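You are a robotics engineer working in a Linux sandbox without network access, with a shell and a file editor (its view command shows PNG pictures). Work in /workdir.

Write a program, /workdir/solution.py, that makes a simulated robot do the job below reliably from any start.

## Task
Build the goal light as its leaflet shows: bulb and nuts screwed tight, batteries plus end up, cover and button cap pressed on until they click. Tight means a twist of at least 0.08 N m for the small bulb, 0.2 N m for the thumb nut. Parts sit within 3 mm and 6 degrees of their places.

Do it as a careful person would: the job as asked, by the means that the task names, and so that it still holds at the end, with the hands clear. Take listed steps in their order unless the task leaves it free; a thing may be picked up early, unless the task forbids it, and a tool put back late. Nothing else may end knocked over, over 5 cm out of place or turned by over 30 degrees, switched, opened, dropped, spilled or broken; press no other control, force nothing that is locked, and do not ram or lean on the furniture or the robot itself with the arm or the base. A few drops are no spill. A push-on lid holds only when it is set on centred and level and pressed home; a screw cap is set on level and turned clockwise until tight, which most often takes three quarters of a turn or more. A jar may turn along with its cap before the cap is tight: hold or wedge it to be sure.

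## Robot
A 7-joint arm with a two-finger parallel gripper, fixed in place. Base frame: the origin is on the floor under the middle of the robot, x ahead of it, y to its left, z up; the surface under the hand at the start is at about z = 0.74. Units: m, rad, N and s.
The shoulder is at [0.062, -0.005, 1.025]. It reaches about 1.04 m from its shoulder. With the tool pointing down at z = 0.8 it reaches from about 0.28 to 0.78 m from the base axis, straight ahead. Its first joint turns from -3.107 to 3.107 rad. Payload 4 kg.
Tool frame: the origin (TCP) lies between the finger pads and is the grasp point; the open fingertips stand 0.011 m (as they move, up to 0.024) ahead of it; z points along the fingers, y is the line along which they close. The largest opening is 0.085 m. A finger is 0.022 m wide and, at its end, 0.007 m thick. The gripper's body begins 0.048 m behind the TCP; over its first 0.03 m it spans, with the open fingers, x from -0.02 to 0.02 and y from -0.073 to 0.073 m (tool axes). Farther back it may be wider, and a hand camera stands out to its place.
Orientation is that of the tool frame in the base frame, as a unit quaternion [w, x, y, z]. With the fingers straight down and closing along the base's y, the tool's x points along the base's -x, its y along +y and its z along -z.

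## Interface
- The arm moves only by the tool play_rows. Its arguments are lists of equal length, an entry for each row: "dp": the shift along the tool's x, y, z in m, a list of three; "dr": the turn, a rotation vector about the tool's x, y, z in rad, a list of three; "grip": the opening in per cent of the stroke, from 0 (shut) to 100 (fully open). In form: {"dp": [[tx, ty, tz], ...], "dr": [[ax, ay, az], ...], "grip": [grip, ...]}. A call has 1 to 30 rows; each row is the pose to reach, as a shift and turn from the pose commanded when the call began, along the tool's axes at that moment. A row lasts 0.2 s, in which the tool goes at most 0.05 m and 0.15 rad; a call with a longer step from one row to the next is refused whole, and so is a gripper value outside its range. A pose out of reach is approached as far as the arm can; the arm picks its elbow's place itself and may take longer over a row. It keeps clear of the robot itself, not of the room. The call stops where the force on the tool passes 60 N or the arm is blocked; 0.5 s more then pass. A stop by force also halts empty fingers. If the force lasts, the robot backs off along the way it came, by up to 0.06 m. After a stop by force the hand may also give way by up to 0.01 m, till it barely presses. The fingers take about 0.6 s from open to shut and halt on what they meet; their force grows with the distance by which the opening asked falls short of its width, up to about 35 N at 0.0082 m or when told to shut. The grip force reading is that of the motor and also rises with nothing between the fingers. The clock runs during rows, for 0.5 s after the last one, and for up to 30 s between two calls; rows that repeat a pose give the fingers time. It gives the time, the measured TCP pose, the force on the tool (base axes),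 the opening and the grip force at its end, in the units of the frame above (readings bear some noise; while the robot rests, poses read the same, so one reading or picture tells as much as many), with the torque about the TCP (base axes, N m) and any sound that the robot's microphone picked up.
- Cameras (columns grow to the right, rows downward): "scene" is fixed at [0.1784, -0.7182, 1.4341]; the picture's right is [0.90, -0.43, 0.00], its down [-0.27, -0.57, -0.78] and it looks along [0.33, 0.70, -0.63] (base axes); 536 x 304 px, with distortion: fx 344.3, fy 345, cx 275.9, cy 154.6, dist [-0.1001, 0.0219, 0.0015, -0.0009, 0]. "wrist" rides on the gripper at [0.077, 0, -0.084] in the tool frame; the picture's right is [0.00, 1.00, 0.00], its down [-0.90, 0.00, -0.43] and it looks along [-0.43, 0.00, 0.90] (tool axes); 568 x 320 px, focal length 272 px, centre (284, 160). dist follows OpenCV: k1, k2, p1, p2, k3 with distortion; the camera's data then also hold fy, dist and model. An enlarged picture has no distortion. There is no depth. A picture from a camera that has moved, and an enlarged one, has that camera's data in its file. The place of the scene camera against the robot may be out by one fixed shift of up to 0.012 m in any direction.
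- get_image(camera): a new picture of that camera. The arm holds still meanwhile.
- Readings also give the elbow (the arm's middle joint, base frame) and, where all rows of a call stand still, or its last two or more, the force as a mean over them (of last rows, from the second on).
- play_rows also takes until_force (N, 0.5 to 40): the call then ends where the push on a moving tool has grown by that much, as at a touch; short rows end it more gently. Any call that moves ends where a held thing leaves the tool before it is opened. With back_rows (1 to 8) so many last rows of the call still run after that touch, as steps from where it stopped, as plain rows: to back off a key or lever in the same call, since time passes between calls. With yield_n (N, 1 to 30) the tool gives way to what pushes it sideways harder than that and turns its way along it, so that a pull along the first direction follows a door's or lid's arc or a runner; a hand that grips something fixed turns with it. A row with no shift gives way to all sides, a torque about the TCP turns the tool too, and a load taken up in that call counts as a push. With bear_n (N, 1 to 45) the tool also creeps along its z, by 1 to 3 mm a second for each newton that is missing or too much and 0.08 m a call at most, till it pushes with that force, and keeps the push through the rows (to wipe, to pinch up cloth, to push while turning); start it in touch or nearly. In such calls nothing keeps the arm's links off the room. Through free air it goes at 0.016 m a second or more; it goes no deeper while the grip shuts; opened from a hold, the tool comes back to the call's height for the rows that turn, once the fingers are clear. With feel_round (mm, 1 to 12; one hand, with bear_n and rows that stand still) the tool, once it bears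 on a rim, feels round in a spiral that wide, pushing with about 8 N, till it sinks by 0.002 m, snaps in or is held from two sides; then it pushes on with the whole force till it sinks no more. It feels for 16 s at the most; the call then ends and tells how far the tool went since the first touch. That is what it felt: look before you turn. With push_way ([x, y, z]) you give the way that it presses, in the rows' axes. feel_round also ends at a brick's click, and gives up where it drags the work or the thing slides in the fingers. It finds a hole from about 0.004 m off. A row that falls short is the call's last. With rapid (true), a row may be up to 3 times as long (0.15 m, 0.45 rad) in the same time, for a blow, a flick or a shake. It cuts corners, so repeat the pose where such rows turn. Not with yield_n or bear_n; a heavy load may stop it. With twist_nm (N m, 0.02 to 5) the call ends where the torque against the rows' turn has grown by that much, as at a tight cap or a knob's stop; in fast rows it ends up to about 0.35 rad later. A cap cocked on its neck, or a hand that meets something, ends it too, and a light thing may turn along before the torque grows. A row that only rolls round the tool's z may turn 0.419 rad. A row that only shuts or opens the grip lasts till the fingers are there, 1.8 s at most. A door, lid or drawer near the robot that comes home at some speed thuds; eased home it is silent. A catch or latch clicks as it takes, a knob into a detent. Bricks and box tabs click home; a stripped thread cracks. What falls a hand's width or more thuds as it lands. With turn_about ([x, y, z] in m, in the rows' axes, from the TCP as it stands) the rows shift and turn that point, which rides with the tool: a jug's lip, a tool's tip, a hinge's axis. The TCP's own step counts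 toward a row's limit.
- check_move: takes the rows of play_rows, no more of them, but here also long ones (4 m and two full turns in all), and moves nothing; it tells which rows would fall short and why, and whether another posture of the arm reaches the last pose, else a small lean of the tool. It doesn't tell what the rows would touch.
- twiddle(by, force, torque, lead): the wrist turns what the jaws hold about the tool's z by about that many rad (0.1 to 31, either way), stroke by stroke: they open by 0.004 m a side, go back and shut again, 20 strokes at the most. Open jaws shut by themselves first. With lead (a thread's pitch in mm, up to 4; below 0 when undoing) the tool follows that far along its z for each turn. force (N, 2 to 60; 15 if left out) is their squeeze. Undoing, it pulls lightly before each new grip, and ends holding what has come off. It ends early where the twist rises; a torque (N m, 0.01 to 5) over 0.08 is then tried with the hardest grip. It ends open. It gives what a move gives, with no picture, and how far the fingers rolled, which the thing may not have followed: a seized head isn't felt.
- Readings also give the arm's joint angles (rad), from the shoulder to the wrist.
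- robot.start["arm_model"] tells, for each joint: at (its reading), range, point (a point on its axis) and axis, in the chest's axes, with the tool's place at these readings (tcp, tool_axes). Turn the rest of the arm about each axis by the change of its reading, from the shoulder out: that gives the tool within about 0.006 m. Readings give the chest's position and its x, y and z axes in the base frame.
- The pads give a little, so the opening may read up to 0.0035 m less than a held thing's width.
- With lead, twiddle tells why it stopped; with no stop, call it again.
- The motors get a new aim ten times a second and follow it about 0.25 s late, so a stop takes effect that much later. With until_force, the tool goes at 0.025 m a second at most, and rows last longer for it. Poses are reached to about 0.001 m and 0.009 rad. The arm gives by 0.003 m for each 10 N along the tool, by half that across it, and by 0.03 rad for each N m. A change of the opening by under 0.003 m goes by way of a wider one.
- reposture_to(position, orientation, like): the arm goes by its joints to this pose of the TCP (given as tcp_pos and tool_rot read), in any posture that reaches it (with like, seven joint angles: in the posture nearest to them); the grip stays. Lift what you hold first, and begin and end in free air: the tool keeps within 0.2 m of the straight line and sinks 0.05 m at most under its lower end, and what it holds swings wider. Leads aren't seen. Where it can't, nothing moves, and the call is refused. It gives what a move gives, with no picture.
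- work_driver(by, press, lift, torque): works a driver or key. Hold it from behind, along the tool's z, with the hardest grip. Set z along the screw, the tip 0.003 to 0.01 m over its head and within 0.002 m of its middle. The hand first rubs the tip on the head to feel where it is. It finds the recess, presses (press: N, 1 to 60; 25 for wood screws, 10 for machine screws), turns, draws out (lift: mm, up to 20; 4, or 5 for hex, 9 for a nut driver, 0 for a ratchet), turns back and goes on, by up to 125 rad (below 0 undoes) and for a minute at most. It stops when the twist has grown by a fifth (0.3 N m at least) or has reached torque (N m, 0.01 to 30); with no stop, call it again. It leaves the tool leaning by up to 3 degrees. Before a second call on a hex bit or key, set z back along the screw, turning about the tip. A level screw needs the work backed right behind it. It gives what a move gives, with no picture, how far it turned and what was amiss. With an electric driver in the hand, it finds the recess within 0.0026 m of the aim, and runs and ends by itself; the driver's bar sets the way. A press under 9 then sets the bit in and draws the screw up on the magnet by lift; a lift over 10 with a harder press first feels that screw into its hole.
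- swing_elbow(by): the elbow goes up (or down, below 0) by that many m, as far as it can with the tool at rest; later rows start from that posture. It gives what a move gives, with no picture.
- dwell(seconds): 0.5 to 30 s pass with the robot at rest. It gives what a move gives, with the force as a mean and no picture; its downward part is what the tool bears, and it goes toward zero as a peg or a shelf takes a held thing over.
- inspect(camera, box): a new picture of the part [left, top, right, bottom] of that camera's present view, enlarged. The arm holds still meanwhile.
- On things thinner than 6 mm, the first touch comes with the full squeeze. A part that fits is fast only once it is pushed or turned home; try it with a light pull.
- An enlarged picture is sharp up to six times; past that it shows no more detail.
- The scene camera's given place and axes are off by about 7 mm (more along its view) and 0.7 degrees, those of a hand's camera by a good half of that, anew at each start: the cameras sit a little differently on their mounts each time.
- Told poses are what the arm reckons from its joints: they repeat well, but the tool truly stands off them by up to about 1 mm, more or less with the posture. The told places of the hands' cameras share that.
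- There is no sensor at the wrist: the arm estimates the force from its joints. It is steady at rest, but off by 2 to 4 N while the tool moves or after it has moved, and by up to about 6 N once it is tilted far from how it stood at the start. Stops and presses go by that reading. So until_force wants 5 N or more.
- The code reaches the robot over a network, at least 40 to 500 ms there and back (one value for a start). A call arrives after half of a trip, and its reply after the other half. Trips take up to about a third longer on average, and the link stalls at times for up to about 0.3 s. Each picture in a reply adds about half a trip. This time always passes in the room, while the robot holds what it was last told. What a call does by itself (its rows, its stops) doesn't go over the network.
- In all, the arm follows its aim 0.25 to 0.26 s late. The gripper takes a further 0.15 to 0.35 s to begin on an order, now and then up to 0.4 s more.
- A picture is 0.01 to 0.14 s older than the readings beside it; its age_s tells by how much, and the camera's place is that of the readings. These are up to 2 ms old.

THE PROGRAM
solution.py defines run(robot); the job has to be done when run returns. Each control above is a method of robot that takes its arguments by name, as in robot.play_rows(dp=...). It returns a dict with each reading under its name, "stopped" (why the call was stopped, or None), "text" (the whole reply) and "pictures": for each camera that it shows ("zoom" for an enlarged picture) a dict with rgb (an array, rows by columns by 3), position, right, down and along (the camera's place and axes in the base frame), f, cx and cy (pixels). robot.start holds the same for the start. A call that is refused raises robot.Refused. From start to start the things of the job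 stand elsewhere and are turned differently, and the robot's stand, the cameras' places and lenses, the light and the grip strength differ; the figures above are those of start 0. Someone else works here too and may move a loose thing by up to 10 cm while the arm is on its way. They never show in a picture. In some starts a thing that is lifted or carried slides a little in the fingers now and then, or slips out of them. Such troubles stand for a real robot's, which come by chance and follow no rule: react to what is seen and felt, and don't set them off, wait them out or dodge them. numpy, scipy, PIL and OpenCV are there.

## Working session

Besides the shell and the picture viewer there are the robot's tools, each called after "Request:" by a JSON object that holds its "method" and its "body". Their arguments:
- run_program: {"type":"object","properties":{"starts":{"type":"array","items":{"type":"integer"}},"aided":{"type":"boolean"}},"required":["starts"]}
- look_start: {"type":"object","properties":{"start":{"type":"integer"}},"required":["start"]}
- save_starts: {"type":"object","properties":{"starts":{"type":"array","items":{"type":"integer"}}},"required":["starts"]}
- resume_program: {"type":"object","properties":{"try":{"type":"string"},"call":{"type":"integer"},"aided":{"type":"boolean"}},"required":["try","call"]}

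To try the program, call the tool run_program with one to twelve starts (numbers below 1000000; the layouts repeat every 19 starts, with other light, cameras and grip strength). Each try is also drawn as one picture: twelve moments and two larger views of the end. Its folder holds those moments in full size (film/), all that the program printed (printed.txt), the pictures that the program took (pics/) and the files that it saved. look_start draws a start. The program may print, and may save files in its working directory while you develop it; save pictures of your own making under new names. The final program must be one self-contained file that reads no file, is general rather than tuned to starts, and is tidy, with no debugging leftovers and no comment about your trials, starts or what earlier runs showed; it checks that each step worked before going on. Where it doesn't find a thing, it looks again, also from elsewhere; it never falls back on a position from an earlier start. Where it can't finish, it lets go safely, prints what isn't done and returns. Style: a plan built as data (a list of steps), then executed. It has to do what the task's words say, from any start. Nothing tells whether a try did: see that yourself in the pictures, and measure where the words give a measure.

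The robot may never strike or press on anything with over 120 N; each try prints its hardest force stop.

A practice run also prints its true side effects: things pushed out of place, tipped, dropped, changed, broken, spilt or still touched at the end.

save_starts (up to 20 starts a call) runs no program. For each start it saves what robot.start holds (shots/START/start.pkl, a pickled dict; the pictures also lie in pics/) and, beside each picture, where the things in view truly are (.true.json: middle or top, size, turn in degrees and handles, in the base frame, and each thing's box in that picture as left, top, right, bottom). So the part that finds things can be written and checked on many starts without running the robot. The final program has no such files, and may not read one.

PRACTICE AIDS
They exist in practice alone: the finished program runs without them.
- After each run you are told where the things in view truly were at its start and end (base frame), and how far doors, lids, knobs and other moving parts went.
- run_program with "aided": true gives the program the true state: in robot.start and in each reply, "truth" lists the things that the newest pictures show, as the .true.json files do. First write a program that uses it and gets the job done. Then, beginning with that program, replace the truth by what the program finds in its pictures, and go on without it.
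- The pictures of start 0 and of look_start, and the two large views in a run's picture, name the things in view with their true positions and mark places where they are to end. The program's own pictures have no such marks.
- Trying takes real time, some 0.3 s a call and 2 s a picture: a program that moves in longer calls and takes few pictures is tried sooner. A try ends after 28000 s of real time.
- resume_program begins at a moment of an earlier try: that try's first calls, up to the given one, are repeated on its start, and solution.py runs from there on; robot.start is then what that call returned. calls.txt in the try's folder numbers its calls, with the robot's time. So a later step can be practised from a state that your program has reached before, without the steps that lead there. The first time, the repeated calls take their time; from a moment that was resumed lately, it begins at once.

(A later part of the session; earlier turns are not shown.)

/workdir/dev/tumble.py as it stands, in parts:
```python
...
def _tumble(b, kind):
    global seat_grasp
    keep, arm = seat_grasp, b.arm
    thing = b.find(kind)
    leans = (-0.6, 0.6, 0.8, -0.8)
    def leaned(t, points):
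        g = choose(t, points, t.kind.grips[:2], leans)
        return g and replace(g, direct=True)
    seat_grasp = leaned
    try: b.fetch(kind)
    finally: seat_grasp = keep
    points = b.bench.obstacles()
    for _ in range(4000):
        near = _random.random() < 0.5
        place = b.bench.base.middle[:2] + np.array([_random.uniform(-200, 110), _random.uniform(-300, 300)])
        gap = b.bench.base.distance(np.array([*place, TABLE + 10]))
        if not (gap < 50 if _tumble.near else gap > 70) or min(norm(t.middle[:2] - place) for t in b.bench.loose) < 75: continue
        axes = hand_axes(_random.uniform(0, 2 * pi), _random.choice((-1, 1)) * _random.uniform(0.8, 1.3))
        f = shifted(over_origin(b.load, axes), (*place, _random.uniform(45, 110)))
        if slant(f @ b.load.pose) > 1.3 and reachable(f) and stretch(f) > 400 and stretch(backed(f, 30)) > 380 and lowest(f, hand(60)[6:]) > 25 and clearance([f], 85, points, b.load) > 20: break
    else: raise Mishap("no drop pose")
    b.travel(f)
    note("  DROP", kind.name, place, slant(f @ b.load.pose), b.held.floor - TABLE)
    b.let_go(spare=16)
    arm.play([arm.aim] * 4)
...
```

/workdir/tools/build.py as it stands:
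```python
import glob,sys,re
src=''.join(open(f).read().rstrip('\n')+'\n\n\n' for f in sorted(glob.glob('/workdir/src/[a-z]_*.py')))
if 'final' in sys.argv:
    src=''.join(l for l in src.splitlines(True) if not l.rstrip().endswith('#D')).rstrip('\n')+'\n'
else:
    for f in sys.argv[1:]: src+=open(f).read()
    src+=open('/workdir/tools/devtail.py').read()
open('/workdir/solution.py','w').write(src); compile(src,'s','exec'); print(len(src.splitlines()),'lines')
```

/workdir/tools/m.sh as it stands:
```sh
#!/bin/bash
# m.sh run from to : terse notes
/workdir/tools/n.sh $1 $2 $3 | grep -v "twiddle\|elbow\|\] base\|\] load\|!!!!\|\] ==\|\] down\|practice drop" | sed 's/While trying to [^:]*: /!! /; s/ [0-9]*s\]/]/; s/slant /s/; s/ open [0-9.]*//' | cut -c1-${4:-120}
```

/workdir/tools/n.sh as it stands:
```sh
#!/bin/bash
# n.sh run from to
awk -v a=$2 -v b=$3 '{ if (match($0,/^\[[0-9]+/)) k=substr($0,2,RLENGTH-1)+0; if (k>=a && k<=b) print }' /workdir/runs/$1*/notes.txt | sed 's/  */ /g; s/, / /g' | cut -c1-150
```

```bash
cd /workdir; sed -i 's/^_KINDS = .*/_KINDS = (BULB, COVER, REFLECTOR, GUARD, NUT, COVER, BATTERY, REFLECTOR, CAP)/; s/_random.uniform(-200, 110)/_random.uniform(-150, 130)/; s/slant(f @ b.load.pose) > 1.3 and/slant(f @ b.load.pose) > (1.75 if kind in (COVER, REFLECTOR, CAP) else 1.3) and/' dev/tumble.py; python3 tools/build.py dev/tumble.py
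```

```text
1831 lines
```

Request:
{"method": "run_program", "body": {"starts": [42,43]}}

```text
start 42: the program ran to its end; ended at 2181 s after 631 calls; force stops 0; side effects: gl bulb on the floor; gl cage is still touched; picture: runs/026_start42/film.png
truly, at the start (base frame, m): lamp reflector middle [0.416, 0.077, 0.768], turned 73.0 degrees; red lens middle [0.672, 0.313, 0.786], turned -31.0 degrees; wire guard middle [0.49, 0.324, 0.798], turned 147.0 degrees; blue battery middle [0.663, -0.195, 0.765], turned -152.0 degrees; blue battery middle [0.697, -0.144, 0.765], turned -164.0 degrees; small bulb middle [0.382, -0.085, 0.764], turned -159.0 degrees; thumb nut middle [0.539, -0.192, 0.747], turned -152.0 degrees; thumb nut middle [0.748, -0.289, 0.747], turned 173.0 degrees; battery cover middle [0.602, -0.328, 0.758], turned 146.0 degrees; yellow button cap middle [0.452, -0.253, 0.749], turned -15.0 degrees; goal light base middle [0.57, -0.013, 0.769], turned -90.0 degrees; bulb rest middle [0.535, 0.185, 0.749], turned -90.0 degrees; goal light leaflet middle [0.859, 0.029, 0.873], turned -87.0 degrees
truly, at the end (base frame, m): lamp reflector middle [0.578, 0.214, 0.761], turned 87.0 degrees; red lens middle [0.672, 0.313, 0.786], turned -31.0 degrees; wire guard middle [0.513, 0.343, 0.921], turned 94.0 degrees; blue battery middle [0.663, -0.195, 0.765], turned -152.0 degrees; blue battery middle [0.697, -0.144, 0.765], turned -164.0 degrees; thumb nut middle [0.539, -0.192, 0.747], turned -152.0 degrees; thumb nut middle [0.748, -0.289, 0.747], turned 173.0 degrees; battery cover middle [0.397, -0.083, 0.758], turned 135.0 degrees; yellow button cap middle [0.452, -0.253, 0.749], turned -15.0 degrees; bulb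 rest middle [0.535, 0.185, 0.749], turned -90.0 degrees; orange half-wheel middle [0.335, 0.647, 0.759], turned 0.0 degrees; orange half-wheel middle [0.335, 0.691, 0.759], turned 0.0 degrees; goal light base middle [0.57, -0.012, 0.769], turned -90.0 degrees; orange half-wheel middle [0.335, 0.735, 0.759], turned 0.0 degrees
truly, parts that move: neck spring turns from 0 (shut) to 10 (open) degrees: 0 at the start, 0 to 0 on the way, 0 at the end; right window handle turns from 0 (shut) to 90 (open) degrees: 0 at the start, 0 to 0 on the way, 0 at the end
[86] bulb !! no bulb is to be seen
[121] bulb !! there is no way to take hold of the bulb
[155] bulb !! no bulb is to be seen
[198] bulb !! no bulb is to be seen
[198] FAILED bulb
[350] reflector !! no reflector is to be seen
[394] reflector !! no reflector is to be seen
[439] reflector !! no reflector is to be seen
[482] reflector !! no reflector is to be seen
[482] FAILED reflector
[525] guard !! something has been moved
[595] guard !! no guard is to be seen
[631] Traceback (most recent call last):
  File "solution.py", line 1813, in run
    try: _run(_REC)
         ~~~~^^^^^^
  File "solution.py", line 1770, in run
    _stand(b, kind); break
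    ~~~~~~^^^^^^^^^
  File "solution.py", line 1755, in _stand
    b.take(t, b.approach(t)); b.put_down()
                              ~~~~~~~~~~^^
  File "solution.py", line 1517, in put_down
    self.travel(raised(frame, 30))
    ~~~~~~~~~~~^^^^^^^^^^^^^^^^^^^
  File "solution.py", line 1356, in travel
    self.arm.move(arrive, goal, grip=opening)
    ~~~~~~~~~~~~~^^^^^^^^^^^^^^^^^^^^^^^^^^^^
  File "solution.py", line 551, in move
    stopped = self.play(poses[1:], None if grip is None else [grip] * (len(poses) - 1))
  File "solution.py", line 532, in play
    stopped = self.read(self.robot.play_rows(
                        ~~~~~~~~~~~~~~~~~~~~^
        dp=[(row[:3, 3] / 1000).tolist() for row in rows],
        ^^^^^^^^^^^^^^^^^^^^^^^^^^^^^^^^^^^^^^^^^^^^^^^^^^
        dr=[rotvec(row).tolist() for row in rows],
        ^^^^^^^^^^^^^^^^^^^^^^^^^^^^^^^^^^^^^^^^^^
        grip=(100 * (openings / STROKE)).tolist(), **options))
        ^^^^^^^^^^^^^^^^^^^^^^^^^^^^^^^^^^^^^^^^^^^^^^^^^^^^^
  File "solution.py", line 1791, in call
    try: o = f(**kw)
             ~^^^^^^
           ~~~~~~~~~~~~^^
Refused: row 1 steps farther than a row can; nothing moved

[631] cpu 1250 sim 2180 calls 632

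start 43: the program ran to its end; ended at 3449 s after 1054 calls; force stops 0; side effects: none; picture: runs/026_start43/film.png
truly, at the start (base frame, m): lamp reflector middle [0.441, 0.394, 0.768], turned 180.0 degrees; red lens middle [0.864, 0.328, 0.786], turned 158.0 degrees; wire guard middle [0.617, 0.391, 0.798], turned 98.0 degrees; blue battery middle [0.672, -0.199, 0.765], turned 6.0 degrees; blue battery middle [0.779, -0.292, 0.765], turned 89.0 degrees; small bulb middle [0.493, 0.211, 0.764], turned -76.0 degrees; thumb nut middle [0.723, 0.036, 0.747], turned -13.0 degrees; thumb nut middle [0.494, -0.126, 0.747], turned 156.0 degrees; battery cover middle [0.578, -0.335, 0.758], turned 96.0 degrees; yellow button cap middle [0.612, -0.192, 0.749], turned 60.0 degrees; bulb rest middle [0.585, 0.235, 0.749], turned -90.0 degrees; goal light base middle [0.62, 0.037, 0.769], turned -90.0 degrees
truly, at the end (base frame, m): lamp reflector middle [0.742, -0.274, 0.76], turned -50.0 degrees; red lens middle [0.864, 0.328, 0.786], turned 158.0 degrees; wire guard middle [0.72, -0.001, 0.787], turned -87.0 degrees; blue battery middle [0.469, 0.115, 0.765], turned 71.0 degrees; blue battery middle [0.78, -0.293, 0.765], turned 88.0 degrees; small bulb middle [0.452, 0.222, 0.764], turned -111.0 degrees; thumb nut middle [0.722, 0.036, 0.747], turned -17.0 degrees; thumb nut middle [0.494, -0.126, 0.747], turned 156.0 degrees; battery cover middle [0.486, 0.385, 0.758], turned 135.0 degrees; yellow button cap middle [0.597, -0.209, 0.749], turned 145.0 degrees; goal light base middle [0.62, 0.037, 0.769], turned -90.0 degrees; bulb rest middle [0.585, 0.234, 0.749], turned -90.0 degrees; goal light leaflet middle [0.871, 0.023, 0.873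], turned -89.0 degrees
truly, parts that move: neck spring turns from 0 (shut) to 10 (open) degrees: 0 at the start, 0 to 0 on the way, 0 at the end
[186] reflector !! no reflector is to be seen
[232] reflector !! no reflector is to be seen
[276] reflector !! no reflector is to be seen
[320] reflector !! no reflector is to be seen
[320] FAILED reflector
[378] guard !! no guard is to be seen
[424] guard !! no guard is to be seen
[472] guard !! no guard is to be seen
[515] guard !! no guard is to be seen
[515] FAILED guard
[544] tumble: no thumb nut is where one was expected
[740] tumble: no reflector is to be seen
[785] reflector !! no reflector is to be seen
[830] reflector !! no reflector is to be seen
[877] reflector !! no reflector is to be seen
[921] reflector !! no reflector is to be seen
[921] FAILED reflector
[1054] cpu 2227 sim 3449 calls 1055
```

```bash
cd /workdir; for s in 42 43; do tools/m.sh 026_start$s 0 2000 150 | grep -v "confirm\|closed\|STANDS" | sed 's/found.*\(.\{30\}\)$/found ..\1/; s/ back 0.0//'; done
```

```text
[26] calibrated True [569.84 34.92] [-3.03 -1.15 8.8]
[26] found ..ry:1.14 guard:1.12 cover:1.20?
[26] take bulb s0.0 tilt 0.6 roll -0.0 w 28 room 15.92 leaves 0 direct
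[38] DROP bulb [513.48 -45.44] 1.79 54.63
[55] found ...12 cover:1.30? bulb:0.79?L1.3
[64] identify bulb [795.78 -150.14 752.53] 0.81/s1.57/z0 0.81/s1.31/z0 0.81/s1.57/z0 0.78/s3.14/z0 | 0.80/s1.39/z0 0.82/s1.56/z0 0.67/s1.01/z6 0.
[75] identify bulb [537.87 -107.36 791.85] 0.72/s3.14/z28 0.57/s0.00/z28 -0.23/s1.31/z28 -0.25/s0.00/z0 | -0.61/s2.77/z2 -0.65/s2.81/z7 -0.29/s0.
[86] identify bulb [787.77 -14.91 753.97] 0.86/s1.57/z0 0.83/s1.57/z0 0.81/s1.31/z0 0.79/s3.14/z0 | 0.85/s1.11/z18 0.87/s1.81/z0 0.82/s1.75/z6 0.
bulb !! no bulb is to be seen
[100] found ...13 cover:0.96? bulb:0.81?L1.3
[110] identify bulb [576.24 -310.81 753.97] 0.81/s1.57/z0 0.80/s1.57/z0 0.73/s0.00/z0 0.73/s1.31/z0 | 0.79/s1.40/z0 0.77/s1.43/z0 0.80/s1.70/z0 0
[118] identify bulb [945.88 -132.45 752.53] 0.94/s1.31/z0 0.82/s1.57/z0 0.78/s1.57/z0 0.75/s1.31/z0 | 0.70/s0.57/z0 0.81/s1.34/z0 0.83/s1.71/z0 0
[121] identify bulb [914.78 162.07 767.44] 0.92/s1.57/z0 0.92/s1.31/z0 0.92/s1.57/z0 0.89/s1.31/z0 | 0.86/s0.08/z7 1.04/s1.74/z11 0.94/s1.15/z4 0
bulb !! there is no way to take hold of the bulb
[135] found ..rd:1.13 ttery:1.13 cover:1.32?
[144] identify bulb [782.28 -156.21 764.72] 0.63/s3.14/z0 0.59/s1.57/z0 0.57/s1.31/z0 0.52/s0.00/z0 | 0.61/s2.92/z0 0.61/s2.92/z0 0.72/s1.47/z10 
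[155] identify bulb [571.18 -343.27 752.53] 0.69/s1.31/z0 0.62/s1.57/z0 0.62/s1.31/z0 0.61/s1.57/z0 | 0.48/s1.39/z0 0.75/s1.25/z1 0.58/s1.68/z0 0
[155] identify bulb [927.2 91.3 763.85] 0.13/s0.00/z0 0.13/s1.31/z0 0.13/s1.31/z0 0.13/s1.57/z0 | 0.13/s0.00/z0 0.13/s0.00/z0 0.13/s1.31/z0 0.13/
bulb !! no bulb is to be seen
[169] found ..ry:1.16 guard:1.12 cover:1.29?
[179] identify bulb [607.9 -343.36 753.17] -0.14/s1.31/z0 -0.20/s0.00/z0 -0.32/s1.57/z0 -0.38/s1.57/z0 | -0.81/s1.87/z0 -0.69/s1.27/z0 -0.16/s0.1
[188] identify bulb [787.93 -14.88 753.97] 0.86/s1.57/z0 0.86/s1.31/z0 0.75/s3.14/z0 0.70/s1.57/z0 | 0.86/s1.24/z2 0.89/s1.81/z9 0.88/s1.37/z1 0.
[198] identify bulb [622.17 -341.28 767.2] 0.77/s1.57/z0 0.74/s3.14/z0 0.70/s0.00/z0 0.70/s1.31/z0 | 0.74/s1.19/z4 0.82/s1.59/z13 0.72/s2.91/z0 0
bulb !! no bulb is to be seen
FAILED bulb
[209] identify battery cover [601.77 -328.13 758.5] 1.47/s0.00/z0 1.15/s3.14/z0 0.90/s1.57/z0 0.87/s1.57/z0 | 1.46/s0.01/z0 1.46/s0.01/z0 1.16/s3
[209] take battery cover s0.0 tilt 0.6 roll -0.05 w 46.5 back 0 room 40.0 leaves 0 direct
[221] DROP battery cover [559.46 -70.58] 1.81 92.88
[240] found ..18 guard:1.13 cover:1.18?L3.1P
[250] identify battery cover [517.15 -38.28 786.5] 1.43/s0.00/z28 1.41/s3.14/z28 1.01/s1.57/z28 0.97/s1.57/z28 | 1.42/s3.14/z28 1.43/s0.00/z28 1.
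[250] take battery cover s3.14 tilt 0.44 roll -0.31 w 46.5 back 0 room 16.71 leaves 1.57 
[264] put down [389.43 -82.87 785.74] 1.82 739.32
[274] identify battery cover [391.41 -77.06 778.45] 1.49/s1.57/z0 1.44/s1.57/z0 1.02/s1.57/z0 0.87/s0.00/z0 | 1.49/s1.57/z0 1.49/s1.57/z0 1.43/s1
[274] take battery cover s1.57 tilt 0.77 roll 1.45 w 46.5 back 0 room 40.0 leaves 0 
[288] put down [397.14 -85.13 743.71] 0.08 740.49
[288] take reflector s0.0 tilt 0.6 roll -2.1 w 47 room 22.07 leaves 0 direct
[301] DROP reflector [448.47 250.43] 1.89 108.89
[319] found ..bulb:1.05?L1.6 ector:0.86?L2.1
[329] identify reflector [587.79 219.78 773.89] 0.79/s2.06/z0 0.78/s1.57/z0 0.76/s0.00/z0 0.75/s0.00/z0 | 0.78/s2.02/z0 0.81/s1.99/z0 0.75/s2.18/
[339] identify reflector [794.34 -148.48 767.57] 0.90/s1.57/z0 0.87/s1.57/z0 0.87/s2.06/z0 0.82/s2.06/z0 | 0.79/s1.41/z0 0.76/s1.41/z0 0.99/s1.41
[350] identify reflector [492.3 323.85 773.89] 0.91/s2.06/z0 0.85/s0.00/z0 0.83/s3.14/z0 0.81/s1.57/z0 | 0.56/s0.27/z0 0.79/s2.05/z0 0.88/s0.13/
reflector !! no reflector is to be seen
[364] found ..bulb:1.10?L1.6 ector:0.76?L2.1
[374] identify reflector [592.1 213.92 768.0] 0.66/s0.00/z0 0.66/s1.57/z0 0.66/s3.14/z0 0.65/s2.06/z0 | 0.74/s2.62/z0 0.50/s0.73/z0 0.56/s1.73/z
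[384] identify reflector [715.34 -512.37 763.5] 0.76/s1.57/z0 0.76/s1.57/z0 0.73/s0.00/z0 0.68/s2.06/z0 | 0.74/s0.34/z7 0.79/s1.53/z2 0.79/s1.53
[394] identify reflector [536.36 275.73 768.0] 0.69/s1.57/z0 0.69/s3.14/z0 0.69/s0.00/z0 0.68/s3.14/z0 | 0.66/s0.38/z0 0.69/s1.47/z0 0.71/s3.06/
reflector !! no reflector is to be seen
[408] found ..1.14 ttery:1.14 bulb:0.94?L1.3
[418] identify reflector [580.49 215.17 763.5] 0.67/s1.57/z0 0.62/s2.06/z0 0.62/s2.06/z0 0.46/s0.00/z0 | 0.47/s2.41/z0 0.53/s2.41/z0 0.47/s2.41/
[428] identify reflector [515.58 333.7 768.0] 0.82/s3.14/z0 0.79/s3.14/z0 0.71/s2.06/z0 0.68/s0.00/z0 | 0.65/s0.15/z0 0.86/s2.98/z0 0.79/s3.12/z
[439] identify reflector [538.78 -105.06 791.5] 0.67/s1.57/z28 0.63/s1.57/z28 0.56/s2.06/z28 0.45/s0.00/z28 | -0.20/s0.17/z14 0.65/s1.58/z28 0.6
reflector !! no reflector is to be seen
[453] found ..1.14 ttery:1.12 bulb:1.12?L1.6
[463] identify reflector [544.42 -116.36 801.89] 0.74/s2.06/z28 0.58/s3.14/z28 0.57/s0.00/z28 0.49/s2.06/z28 | 0.36/s2.21/z22 0.57/s1.79/z19 -0.
[472] identify reflector [482.84 322.65 773.89] 0.86/s2.06/z0 0.80/s0.00/z0 0.79/s3.14/z0 0.78/s1.57/z0 | 0.49/s0.13/z8 0.72/s1.89/z0 0.73/s0.17
[482] identify reflector [431.91 341.13 768.0] 0.74/s0.00/z0 0.72/s3.14/z0 0.71/s3.14/z0 0.69/s1.57/z0 | 0.70/s0.10/z5 0.75/s0.06/z2 0.81/s3.00/
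reflector !! no reflector is to be seen
FAILED reflector
[483] take guard s0.0 tilt 0.6 roll 0.37 w 24 room 40.0 leaves 0 direct
[495] DROP guard [460.89 233.84] 1.65 109.39
[511] found ..bulb:0.96?L1.6 guard:0.87?L1.8
[520] identify guard [465.0 191.49 777.02] 1.04/s1.77/z0 0.98/s1.77/z0 0.85/s1.65/z0 0.77/s1.65/z0 | 1.14/s1.76/z2 1.14/s1.76/z2 1.05/s1.76/z2 1
[520] take guard s1.76 tilt 0.57 roll -1.12 w 24 back 5.0 room 3.08 leaves 0 
guard !! something has been moved
[539] found ..bulb:0.99?L1.3 guard:0.89?L1.8
[548] identify guard [464.9 191.45 777.09] 1.06/s1.77/z0 0.99/s1.77/z0 0.86/s1.65/z0 0.78/s1.65/z0 | 1.16/s1.76/z2 1.16/s1.76/z2 1.07/s1.76/z2 1
[548] take guard s1.76 tilt 0.57 roll -1.12 w 24 back 5.0 room 3.33 leaves 0 
[563] put down [471.64 330.93 732.59] 0.26 721.76
[574] identify guard [492.32 340.71 774.32] 0.75/s1.77/z0 0.71/s1.65/z0 0.70/s1.77/z0 0.70/s1.65/z0 | 0.46/s0.22/z0 0.70/s1.77/z0 0.69/s1.71/z0 
[585] identify guard [448.34 200.47 774.31] 0.21/s1.65/z0 0.20/s2.12/z0 0.20/s1.65/z0 0.20/s1.77/z0 | 0.18/s1.72/z0 0.22/s1.64/z1 0.11/s2.14/z0 
[595] identify guard [908.06 -164.79 774.31] 0.72/s1.77/z0 0.71/s1.77/z0 0.70/s1.77/z0 0.69/s1.77/z0 | 0.71/s0.21/z5 0.74/s1.84/z8 0.75/s1.78/z8
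guard !! no guard is to be seen
[610] found ...6 ector:0.79? guard:0.77?L1.8
[619] identify guard [507.45 342.3 774.31] 1.09/s1.77/z0 1.01/s1.77/z0 0.90/s1.65/z0 0.89/s1.77/z0 | 1.06/s1.73/z1 1.15/s1.76/z1 1.06/s1.76/z2 1
[619] take guard s1.77 tilt 0.78 roll -0.57 w 24 room 40.0 leaves 0 
Traceback (most recent call last):
 File "solution.py" line 1813 in run
 try: _run(_REC)
 ~~~~^^^^^^
 File "solution.py" line 1770 in run
 _stand(b kind); break
 ~~~~~~^^^^^^^^^
 File "solution.py" line 1755 in _stand
 b.take(t b.approach(t)); b.put_down()
 ~~~~~~~~~~^^
 File "solution.py" line 1517 in put_down
 self.travel(raised(frame 30))
 ~~~~~~~~~~~^^^^^^^^^^^^^^^^^^^
 File "solution.py" line 1356 in travel
 self.arm.move(arrive goal grip=opening)
 ~~~~~~~~~~~~~^^^^^^^^^^^^^^^^^^^^^^^^^^^^
 File "solution.py" line 551 in move
 stopped = self.play(poses[1:] None if grip is None else [grip] * (len(poses) - 1))
 File "solution.py" line 532 in play
 stopped = self.read(self.robot.play_rows(
 ~~~~~~~~~~~~~~~~~~~~^
 File "solution.py" line 1791 in call
 try: o = f(**kw)
 ~^^^^^^
Refused: row 1 steps farther than a row can; nothing moved

[26] calibrated True [619.97 84.97] [1.75 -1.29 -4.1]
[26] found ..ard:1.13 ttery:1.11 ttery:1.10
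[26] take bulb s0.0 tilt 0.6 roll -0.06 w 28 room 23.79 leaves 0 direct
[38] DROP bulb [470.23 169.02] 1.54 47.69
[57] found ...10 bulb:1.25?L1.6 ttery:1.20?
[67] identify bulb [458.14 158.39 753.97] 1.25/s1.57/z0 1.06/s1.31/z0 0.99/s1.57/z0 0.79/s3.14/z0 | 1.26/s1.57/z0 1.25/s1.57/z0 1.25/s1.57/z0 1.0
[67] take bulb s1.57 tilt 0.77 roll 1.79 w 28 room 23.44 leaves 0 
[81] put down [450.07 222.24 740.67] 0.01 740.64
[81] take battery cover s0.0 tilt 0.6 roll 0.67 w 76.9 back 0 room 19.54 leaves 0 direct
[93] DROP battery cover [531.74 306.42] 1.78 108.35
[113] found ..d:1.05 ttery:1.20? cover:0.84?
[122] identify battery cover [585.16 306.44 758.5] 1.38/s0.00/z0 1.12/s3.14/z0 0.90/s1.57/z0 0.89/s1.57/z0 | 1.38/s0.00/z0 1.38/s0.00/z0 1.13/s3.
[122] take reflector s0.0 tilt 0.6 roll -2.0 w 47 room 31.1 leaves 0 direct
[126] take reflector s0.0 tilt 0.6 roll -0.8 w 47 room 40.0 leaves 0 direct
[138] DROP reflector [675.83 -87.95] 1.82 106.67
[155] found ..12 ector:0.98?L1.6 ttery:0.88?
[166] identify reflector [727.25 -268.06 779.22] 0.80/s0.00/z0 0.78/s2.06/z0 0.78/s0.00/z0 0.78/s1.57/z0 | 0.71/s1.26/z0 0.75/s0.17/z0 0.89/s1.98
[177] identify reflector [761.87 -293.39 763.5] 0.83/s1.57/z0 0.82/s0.00/z0 0.76/s0.00/z0 0.75/s3.14/z0 | 0.77/s3.12/z0 0.86/s1.58/z6 0.84/s0.01/
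[186] identify reflector [632.95 400.7 773.3] 0.72/s2.06/z0 0.72/s2.06/z0 0.70/s0.00/z0 0.69/s3.14/z0 | 0.65/s0.16/z0 0.75/s2.21/z0 0.74/s1.90/z0
reflector !! no reflector is to be seen
[202] found ..d:1.05 ttery:0.90? ector:0.77?
[211] identify reflector [892.09 -165.44 773.89] 0.79/s2.06/z0 0.75/s2.06/z0 0.74/s1.57/z0 0.74/s3.14/z0 | 0.77/s0.43/z0 0.75/s1.97/z0 0.75/s1.71
[222] identify reflector [748.84 -269.1 768.0] 0.65/s0.00/z0 0.65/s0.00/z0 0.64/s2.06/z0 0.62/s3.14/z0 | 0.71/s1.72/z0 0.63/s0.18/z0 0.62/s0.03/z
[232] identify reflector [612.03 403.6 776.9] 0.73/s2.06/z0 0.72/s2.06/z0 0.68/s0.00/z0 0.56/s1.57/z0 | 0.55/s0.26/z0 0.76/s1.89/z0 0.86/s1.85/z7
reflector !! no reflector is to be seen
[247] found ..lb:1.18 guard:1.13 ttery:0.96?
[257] identify reflector [765.44 -466.97 763.5] 0.76/s1.57/z0 0.75/s1.57/z0 0.72/s0.00/z0 0.69/s3.14/z0 | 0.74/s0.14/z3 0.78/s1.56/z4 0.77/s1.56/
[267] identify reflector [603.86 -70.95 795.15] 0.66/s2.06/z28 0.64/s2.06/z28 0.60/s0.00/z28 0.54/s3.14/z28 | -0.53/s2.98/z0 -0.30/s1.91/z15 -0.2
[276] identify reflector [263.86 90.44 773.89] 0.77/s2.06/z0 0.74/s1.57/z0 0.73/s2.06/z0 0.72/s3.14/z0 | 0.50/s2.21/z0 0.77/s1.88/z0 0.71/s1.74/z
reflector !! no reflector is to be seen
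[291] found ..ver:1.18 ttery:1.12 guard:1.06
[300] identify reflector [614.63 395.01 773.89] 0.84/s2.06/z0 0.84/s0.00/z0 0.80/s1.57/z0 0.78/s3.14/z0 | 0.74/s0.11/z0 0.89/s1.98/z1 0.73/s0.18/
[310] identify reflector [471.78 -310.63 773.89] 0.23/s2.06/z0 0.22/s2.06/z0 0.18/s1.57/z0 0.15/s1.57/z0 | 0.19/s2.76/z0 0.21/s1.92/z0 0.23/s1.94
[320] identify reflector [747.82 -267.19 768.0] 0.50/s0.00/z0 0.49/s2.06/z0 0.49/s2.06/z0 0.47/s0.00/z0 | 0.51/s1.42/z0 0.45/s0.16/z0 0.57/s1.85/
reflector !! no reflector is to be seen
FAILED reflector
[321] take guard s0.0 tilt 0.6 roll -0.06 w 24 room 40.0 leaves 0 direct
[333] DROP guard [661.36 -9.53] 1.48 103.49
[349] found ..20 b nut:0.96?L1.6 ttery:0.93?
[358] identify guard [752.83 -294.33 780.35] 0.67/s2.12/z0 0.54/s2.12/z0 0.35/s1.77/z0 0.27/s1.65/z0 | -0.31/s0.05/z0 0.67/s2.13/z0 0.68/s2.12/z
[368] identify guard [907.16 -170.64 780.35] 0.71/s2.12/z0 0.70/s1.65/z0 0.70/s1.65/z0 0.69/s1.77/z0 | 0.64/s0.15/z0 0.71/s2.12/z0 0.74/s1.70/z0
[378] identify guard [919.0 212.03 780.35] 0.72/s2.12/z0 0.71/s1.77/z0 0.71/s1.77/z0 0.71/s2.12/z0 | 0.64/s0.22/z0 0.67/s2.18/z0 0.76/s1.92/z7 0
guard !! no guard is to be seen
[394] found ..17 ttery:0.94? b nut:0.83?L1.6
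[404] identify guard [711.48 -272.17 774.31] 0.73/s1.77/z0 0.73/s1.77/z0 0.73/s1.65/z0 0.70/s1.65/z0 | 0.28/s1.90/z0 0.73/s1.88/z12 0.76/s1.78/z
[414] identify guard [964.93 -155.1 774.31] 0.74/s1.77/z0 0.73/s1.65/z0 0.73/s1.65/z0 0.72/s2.12/z0 | 0.62/s0.09/z0 0.81/s1.83/z18 0.73/s1.66/z5
[424] identify guard [933.43 70.68 774.32] 0.73/s1.77/z0 0.73/s1.77/z0 0.73/s1.77/z0 0.72/s1.77/z0 | 0.61/s0.25/z0 0.75/s1.92/z0 0.69/s1.89/z0 0
guard !! no guard is to be seen
[440] found ..14 ttery:0.93? b nut:0.90?L1.6
[450] identify guard [930.73 6.04 774.31] 0.71/s1.77/z0 0.71/s1.65/z0 0.70/s1.77/z0 0.69/s1.77/z0 | 0.67/s0.10/z0 0.76/s1.84/z0 0.74/s1.58/z8 0.
[461] identify guard [894.02 -20.27 780.35] 0.72/s2.12/z0 0.70/s1.77/z0 0.69/s1.77/z0 0.68/s1.65/z0 | 0.62/s0.23/z0 0.47/s2.09/z0 0.74/s1.86/z3 
[472] identify guard [774.87 -299.37 774.31] 0.71/s1.77/z0 0.62/s1.77/z0 0.55/s2.12/z0 0.52/s0.00/z0 | 0.36/s2.13/z0 0.70/s1.78/z0 0.70/s1.78/z0
guard !! no guard is to be seen
[486] found ..21 ttery:0.96? b nut:0.89?L1.6
[495] identify guard [956.83 -153.32 774.32] 0.69/s1.77/z0 0.69/s1.65/z0 0.68/s1.77/z0 0.68/s1.65/z0 | 0.64/s0.04/z0 0.64/s1.92/z24 0.69/s1.65/z
[504] identify guard [952.31 207.95 780.35] 0.72/s2.12/z0 0.72/s2.12/z0 0.72/s1.77/z0 0.71/s1.77/z0 | 0.62/s0.24/z0 0.70/s1.95/z0 0.75/s1.97/z0 
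[515] identify guard [944.98 108.11 774.32] 0.72/s1.77/z0 0.71/s1.77/z0 0.71/s1.77/z0 0.70/s2.12/z0 | 0.68/s0.16/z3 0.77/s1.95/z0 0.77/s1.95/z0 
guard !! no guard is to be seen
FAILED guard
[527] identify thumb nut [785.46 -142.35 761.98] 0.63/s0.00/z0 0.59/s3.14/z0 0.44/s1.57/z0 0.42/s1.57/z0 | 0.88/s1.64/z9 0.50/s0.39/z0 0.64/s2.3
[538] identify thumb nut [722.38 36.44 747.5] 1.00/s0.00/z0 0.69/s3.14/z0 0.43/s1.57/z0 0.29/s1.57/z0 | 0.97/s0.03/z0 0.97/s0.03/z0 0.77/s2.37/z
[538] take thumb nut s0.0 tilt 0.6 roll 0.08 w 25.3 room 4.37 leaves 0 direct
tumble: no thumb nut is where one was expected
[558] found ..11 b nut:1.01? ttery:0.81?L3.1
[568] identify thumb nut [722.6 36.43 747.5] 1.08/s0.00/z0 0.72/s1.57/z0 0.70/s3.14/z0 0.64/s1.57/z0 | 1.06/s0.06/z0 1.07/s0.03/z0 0.83/s1.59/z5
[568] take battery cover s0.0 tilt 0.6 roll 0.94 w 46.5 back 0 room 22.09 leaves 0 direct
[580] DROP battery cover [552.76 -3.25] 1.76 72.33
[598] found ..:1.36? b nut:1.02? ttery:0.99?
[608] identify battery cover [511.9 29.54 758.5] 1.46/s0.00/z0 1.43/s3.14/z0 0.96/s1.57/z0 0.86/s1.57/z0 | 1.45/s0.00/z0 1.45/s0.00/z0 1.42/s3.1
[608] take battery cover s3.14 tilt 0.44 roll 2.74 w 46.5 back 15 room 14.2 leaves 1.57 
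[622] put down [499.45 371.8 786.75] 1.82 740.38
[631] identify battery cover [495.3 375.83 778.45] 1.44/s1.57/z0 1.39/s1.57/z0 0.91/s1.57/z0 0.83/s0.00/z0 | 1.44/s1.57/z0 1.44/s1.57/z0 1.39/s1
[631] take battery cover s1.57 tilt 0.77 roll -1.51 w 46.5 back 0 room 40.0 leaves 0 
[645] put down [485.83 384.53 740.94] 0.01 740.56
[654] identify battery [779.34 -292.81 765.5] 1.02/s0.00/z0 0.92/s3.14/z0 0.36/s1.57/z0 0.32/s1.57/z0 | 1.02/s0.00/z0 1.03/s0.01/z0 0.96/s3.09/z
[654] take battery s0.0 tilt 0.6 roll 0.05 w 26.2 room 36.88 leaves 0 direct
[666] DROP battery [697.88 275.95] 1.56 87.48
[685] found ..01 ttery:1.10?L1.6 b nut:1.05?
[695] identify battery [630.6 334.46 753.04] 1.29/s1.57/z0 1.19/s1.57/z0 0.75/s3.14/z0 0.67/s0.00/z0 | 1.19/s1.58/z0 1.28/s1.56/z0 1.19/s1.58/z0
[695] take battery s1.57 tilt 0.58 roll 1.96 w 26.2 room 14.62 leaves 0 
[709] put down [468.89 115.65 741.34] 0.09 741.22
[719] identify reflector [620.91 350.03 773.89] 0.21/s2.06/z0 0.20/s2.06/z0 0.18/s1.57/z0 0.17/s1.57/z0 | 0.17/s0.34/z0 0.23/s2.04/z4 0.23/s2.05
[729] identify reflector [281.52 -8.59 772.99] 0.71/s1.57/z0 0.71/s3.14/z0 0.67/s1.57/z0 0.58/s3.14/z0 | 0.84/s1.42/z31 0.88/s1.68/z7 0.65/s3.02
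[740] identify reflector [622.29 84.81 794.29] 0.68/s2.06/z28 0.48/s2.06/z28 -0.06/s3.14/z0 -0.09/s3.14/z0 | -0.20/s0.89/z0 -0.22/s2.32/z0 0.83/
tumble: no reflector is to be seen
[754] found ..y:1.03 b nut:0.97? ttery:0.80?
[764] identify reflector [913.79 -210.2 763.5] 0.76/s1.57/z0 0.68/s3.14/z0 0.62/s2.06/z0 0.60/s2.06/z0 | 0.67/s0.14/z0 0.83/s1.55/z12 0.74/s2.89
[775] identify reflector [474.49 -352.79 768.0] 0.20/s2.06/z0 0.20/s2.06/z0 0.16/s0.00/z0 0.15/s0.00/z0 | 0.15/s1.37/z0 0.24/s1.88/z2 0.23/s1.89
[785] identify reflector [766.85 -462.96 763.5] 0.63/s1.57/z0 0.59/s0.00/z0 0.58/s1.57/z0 0.58/s3.14/z0 | 0.61/s0.14/z3 0.63/s1.51/z0 0.60/s0.01
reflector !! no reflector is to be seen
[800] found ..y:1.09 b nut:0.97? ttery:0.92?
[810] identify reflector [914.74 -169.65 763.5] 0.64/s1.57/z0 0.63/s1.57/z0 0.54/s3.14/z0 0.54/s0.00/z0 | 0.48/s0.43/z0 0.52/s1.56/z2 0.51/s1.54
[819] identify reflector [270.31 298.6 768.0] 0.73/s0.00/z0 0.72/s2.06/z0 0.71/s1.57/z0 0.66/s1.57/z0 | 0.68/s1.82/z0 0.73/s0.03/z0 0.68/s1.82/z
[830] identify reflector [757.59 -296.85 763.5] 0.69/s1.57/z0 0.64/s0.00/z0 0.61/s0.00/z0 0.57/s2.06/z0 | 0.55/s3.12/z1 0.70/s1.78/z0 0.63/s0.02
reflector !! no reflector is to be seen
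[846] found ..:1.02? ttery:0.86? ector:0.84?
[856] identify reflector [758.61 4.15 763.5] 0.94/s1.57/z0 0.84/s1.57/z0 0.83/s2.06/z0 0.82/s2.06/z0 | 0.82/s0.19/z0 1.01/s1.50/z0 1.00/s1.74/z0
[866] identify reflector [596.8 -78.29 801.89] 0.68/s2.06/z28 0.61/s0.00/z28 0.45/s1.57/z28 0.44/s1.57/z28 | 0.70/s1.99/z32 0.44/s1.93/z24 0.57/
[877] identify reflector [511.78 -364.64 768.0] 0.20/s1.57/z0 0.18/s1.57/z0 0.16/s0.00/z0 0.16/s3.14/z0 | 0.15/s2.72/z0 0.19/s1.52/z0 0.17/s1.66
reflector !! no reflector is to be seen
[891] found ..y:1.18 ttery:0.96? b nut:0.95?
[901] identify reflector [495.86 -125.65 773.89] 0.27/s2.06/z0 0.25/s2.06/z0 0.25/s1.57/z0 0.24/s1.57/z0 | -0.81/s1.70/z0 0.29/s2.09/z0 0.29/s2.
[910] identify reflector [907.48 250.69 763.5] 0.80/s1.57/z0 0.78/s2.06/z0 0.77/s2.06/z0 0.74/s0.00/z0 | 0.68/s2.40/z0 0.81/s1.59/z0 0.69/s2.02/
[921] identify reflector [504.18 -93.66 773.89] 0.30/s2.06/z0 0.26/s2.06/z0 -0.80/s3.14/z0 -0.80/s3.14/z0 | 0.08/s2.25/z0 0.29/s1.93/z0 0.29/s1.
reflector !! no reflector is to be seen
FAILED reflector
[922] take button cap s0.0 tilt 0.6 roll 0.34 w 40 room 30.65 leaves 0 direct
[934] DROP button cap [688.47 -146.76] 1.76 72.95
[950] found ..:1.45? ttery:0.99? b nut:0.99?
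[959] identify button cap [669.92 -186.13 748.75] 1.54/s3.14/z0 1.04/s0.00/z0 0.90/s1.57/z0 0.89/s1.57/z0 | 1.37/s0.19/z3 1.54/s3.12/z0 1.37/s0.
[959] take button cap s3.14 tilt 0.84 roll 0.57 w 40 room 35.3 leaves 1.57 
[973] put down [626.07 -219.63 759.38] 1.57 739.42
[982] identify button cap [630.01 -210.81 759.96] 1.37/s1.57/z0 1.00/s1.57/z0 0.92/s0.00/z0 0.89/s3.14/z0 | 1.38/s1.57/z0 1.38/s1.57/z0 1.08/s1.
[982] take button cap s1.57 tilt 0.57 roll -1.61 w 40 room 23.23 leaves 0 
[996] put down [639.45 -213.89 760.16] 1.57 740.21
[1005] identify button cap [597.56 -198.46 748.77] 0.80/s1.57/z0 0.68/s3.14/z0 0.68/s0.00/z0 0.19/s1.57/z0 | 0.19/s1.59/z0 0.83/s1.46/z0 1.55/s3
[1005] take button cap s3.13 tilt 0.83 roll 0.77 w 40 room 40.0 leaves 1.57 
[1019] put down [590.66 -219.16 759.72] 1.57 739.74
[1028] identify button cap [594.75 -211.12 759.96] 1.38/s1.57/z0 0.97/s1.57/z0 0.91/s0.00/z0 0.89/s3.14/z0 | 1.38/s1.58/z0 1.38/s1.58/z0 1.08/s1
[1028] take button cap s1.57 tilt 0.67 roll -1.61 w 40 room 13.49 leaves 0 
[1042] put down [594.08 -211.13 742.52] 0.17 740.18
[1051] identify button cap [596.52 -208.5 749.75] 1.51/s0.00/z0 1.10/s3.14/z0 0.81/s1.57/z0 0.80/s1.57/z0 | 1.51/s0.00/z0 1.51/s0.00/z0 1.06/s2.
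```

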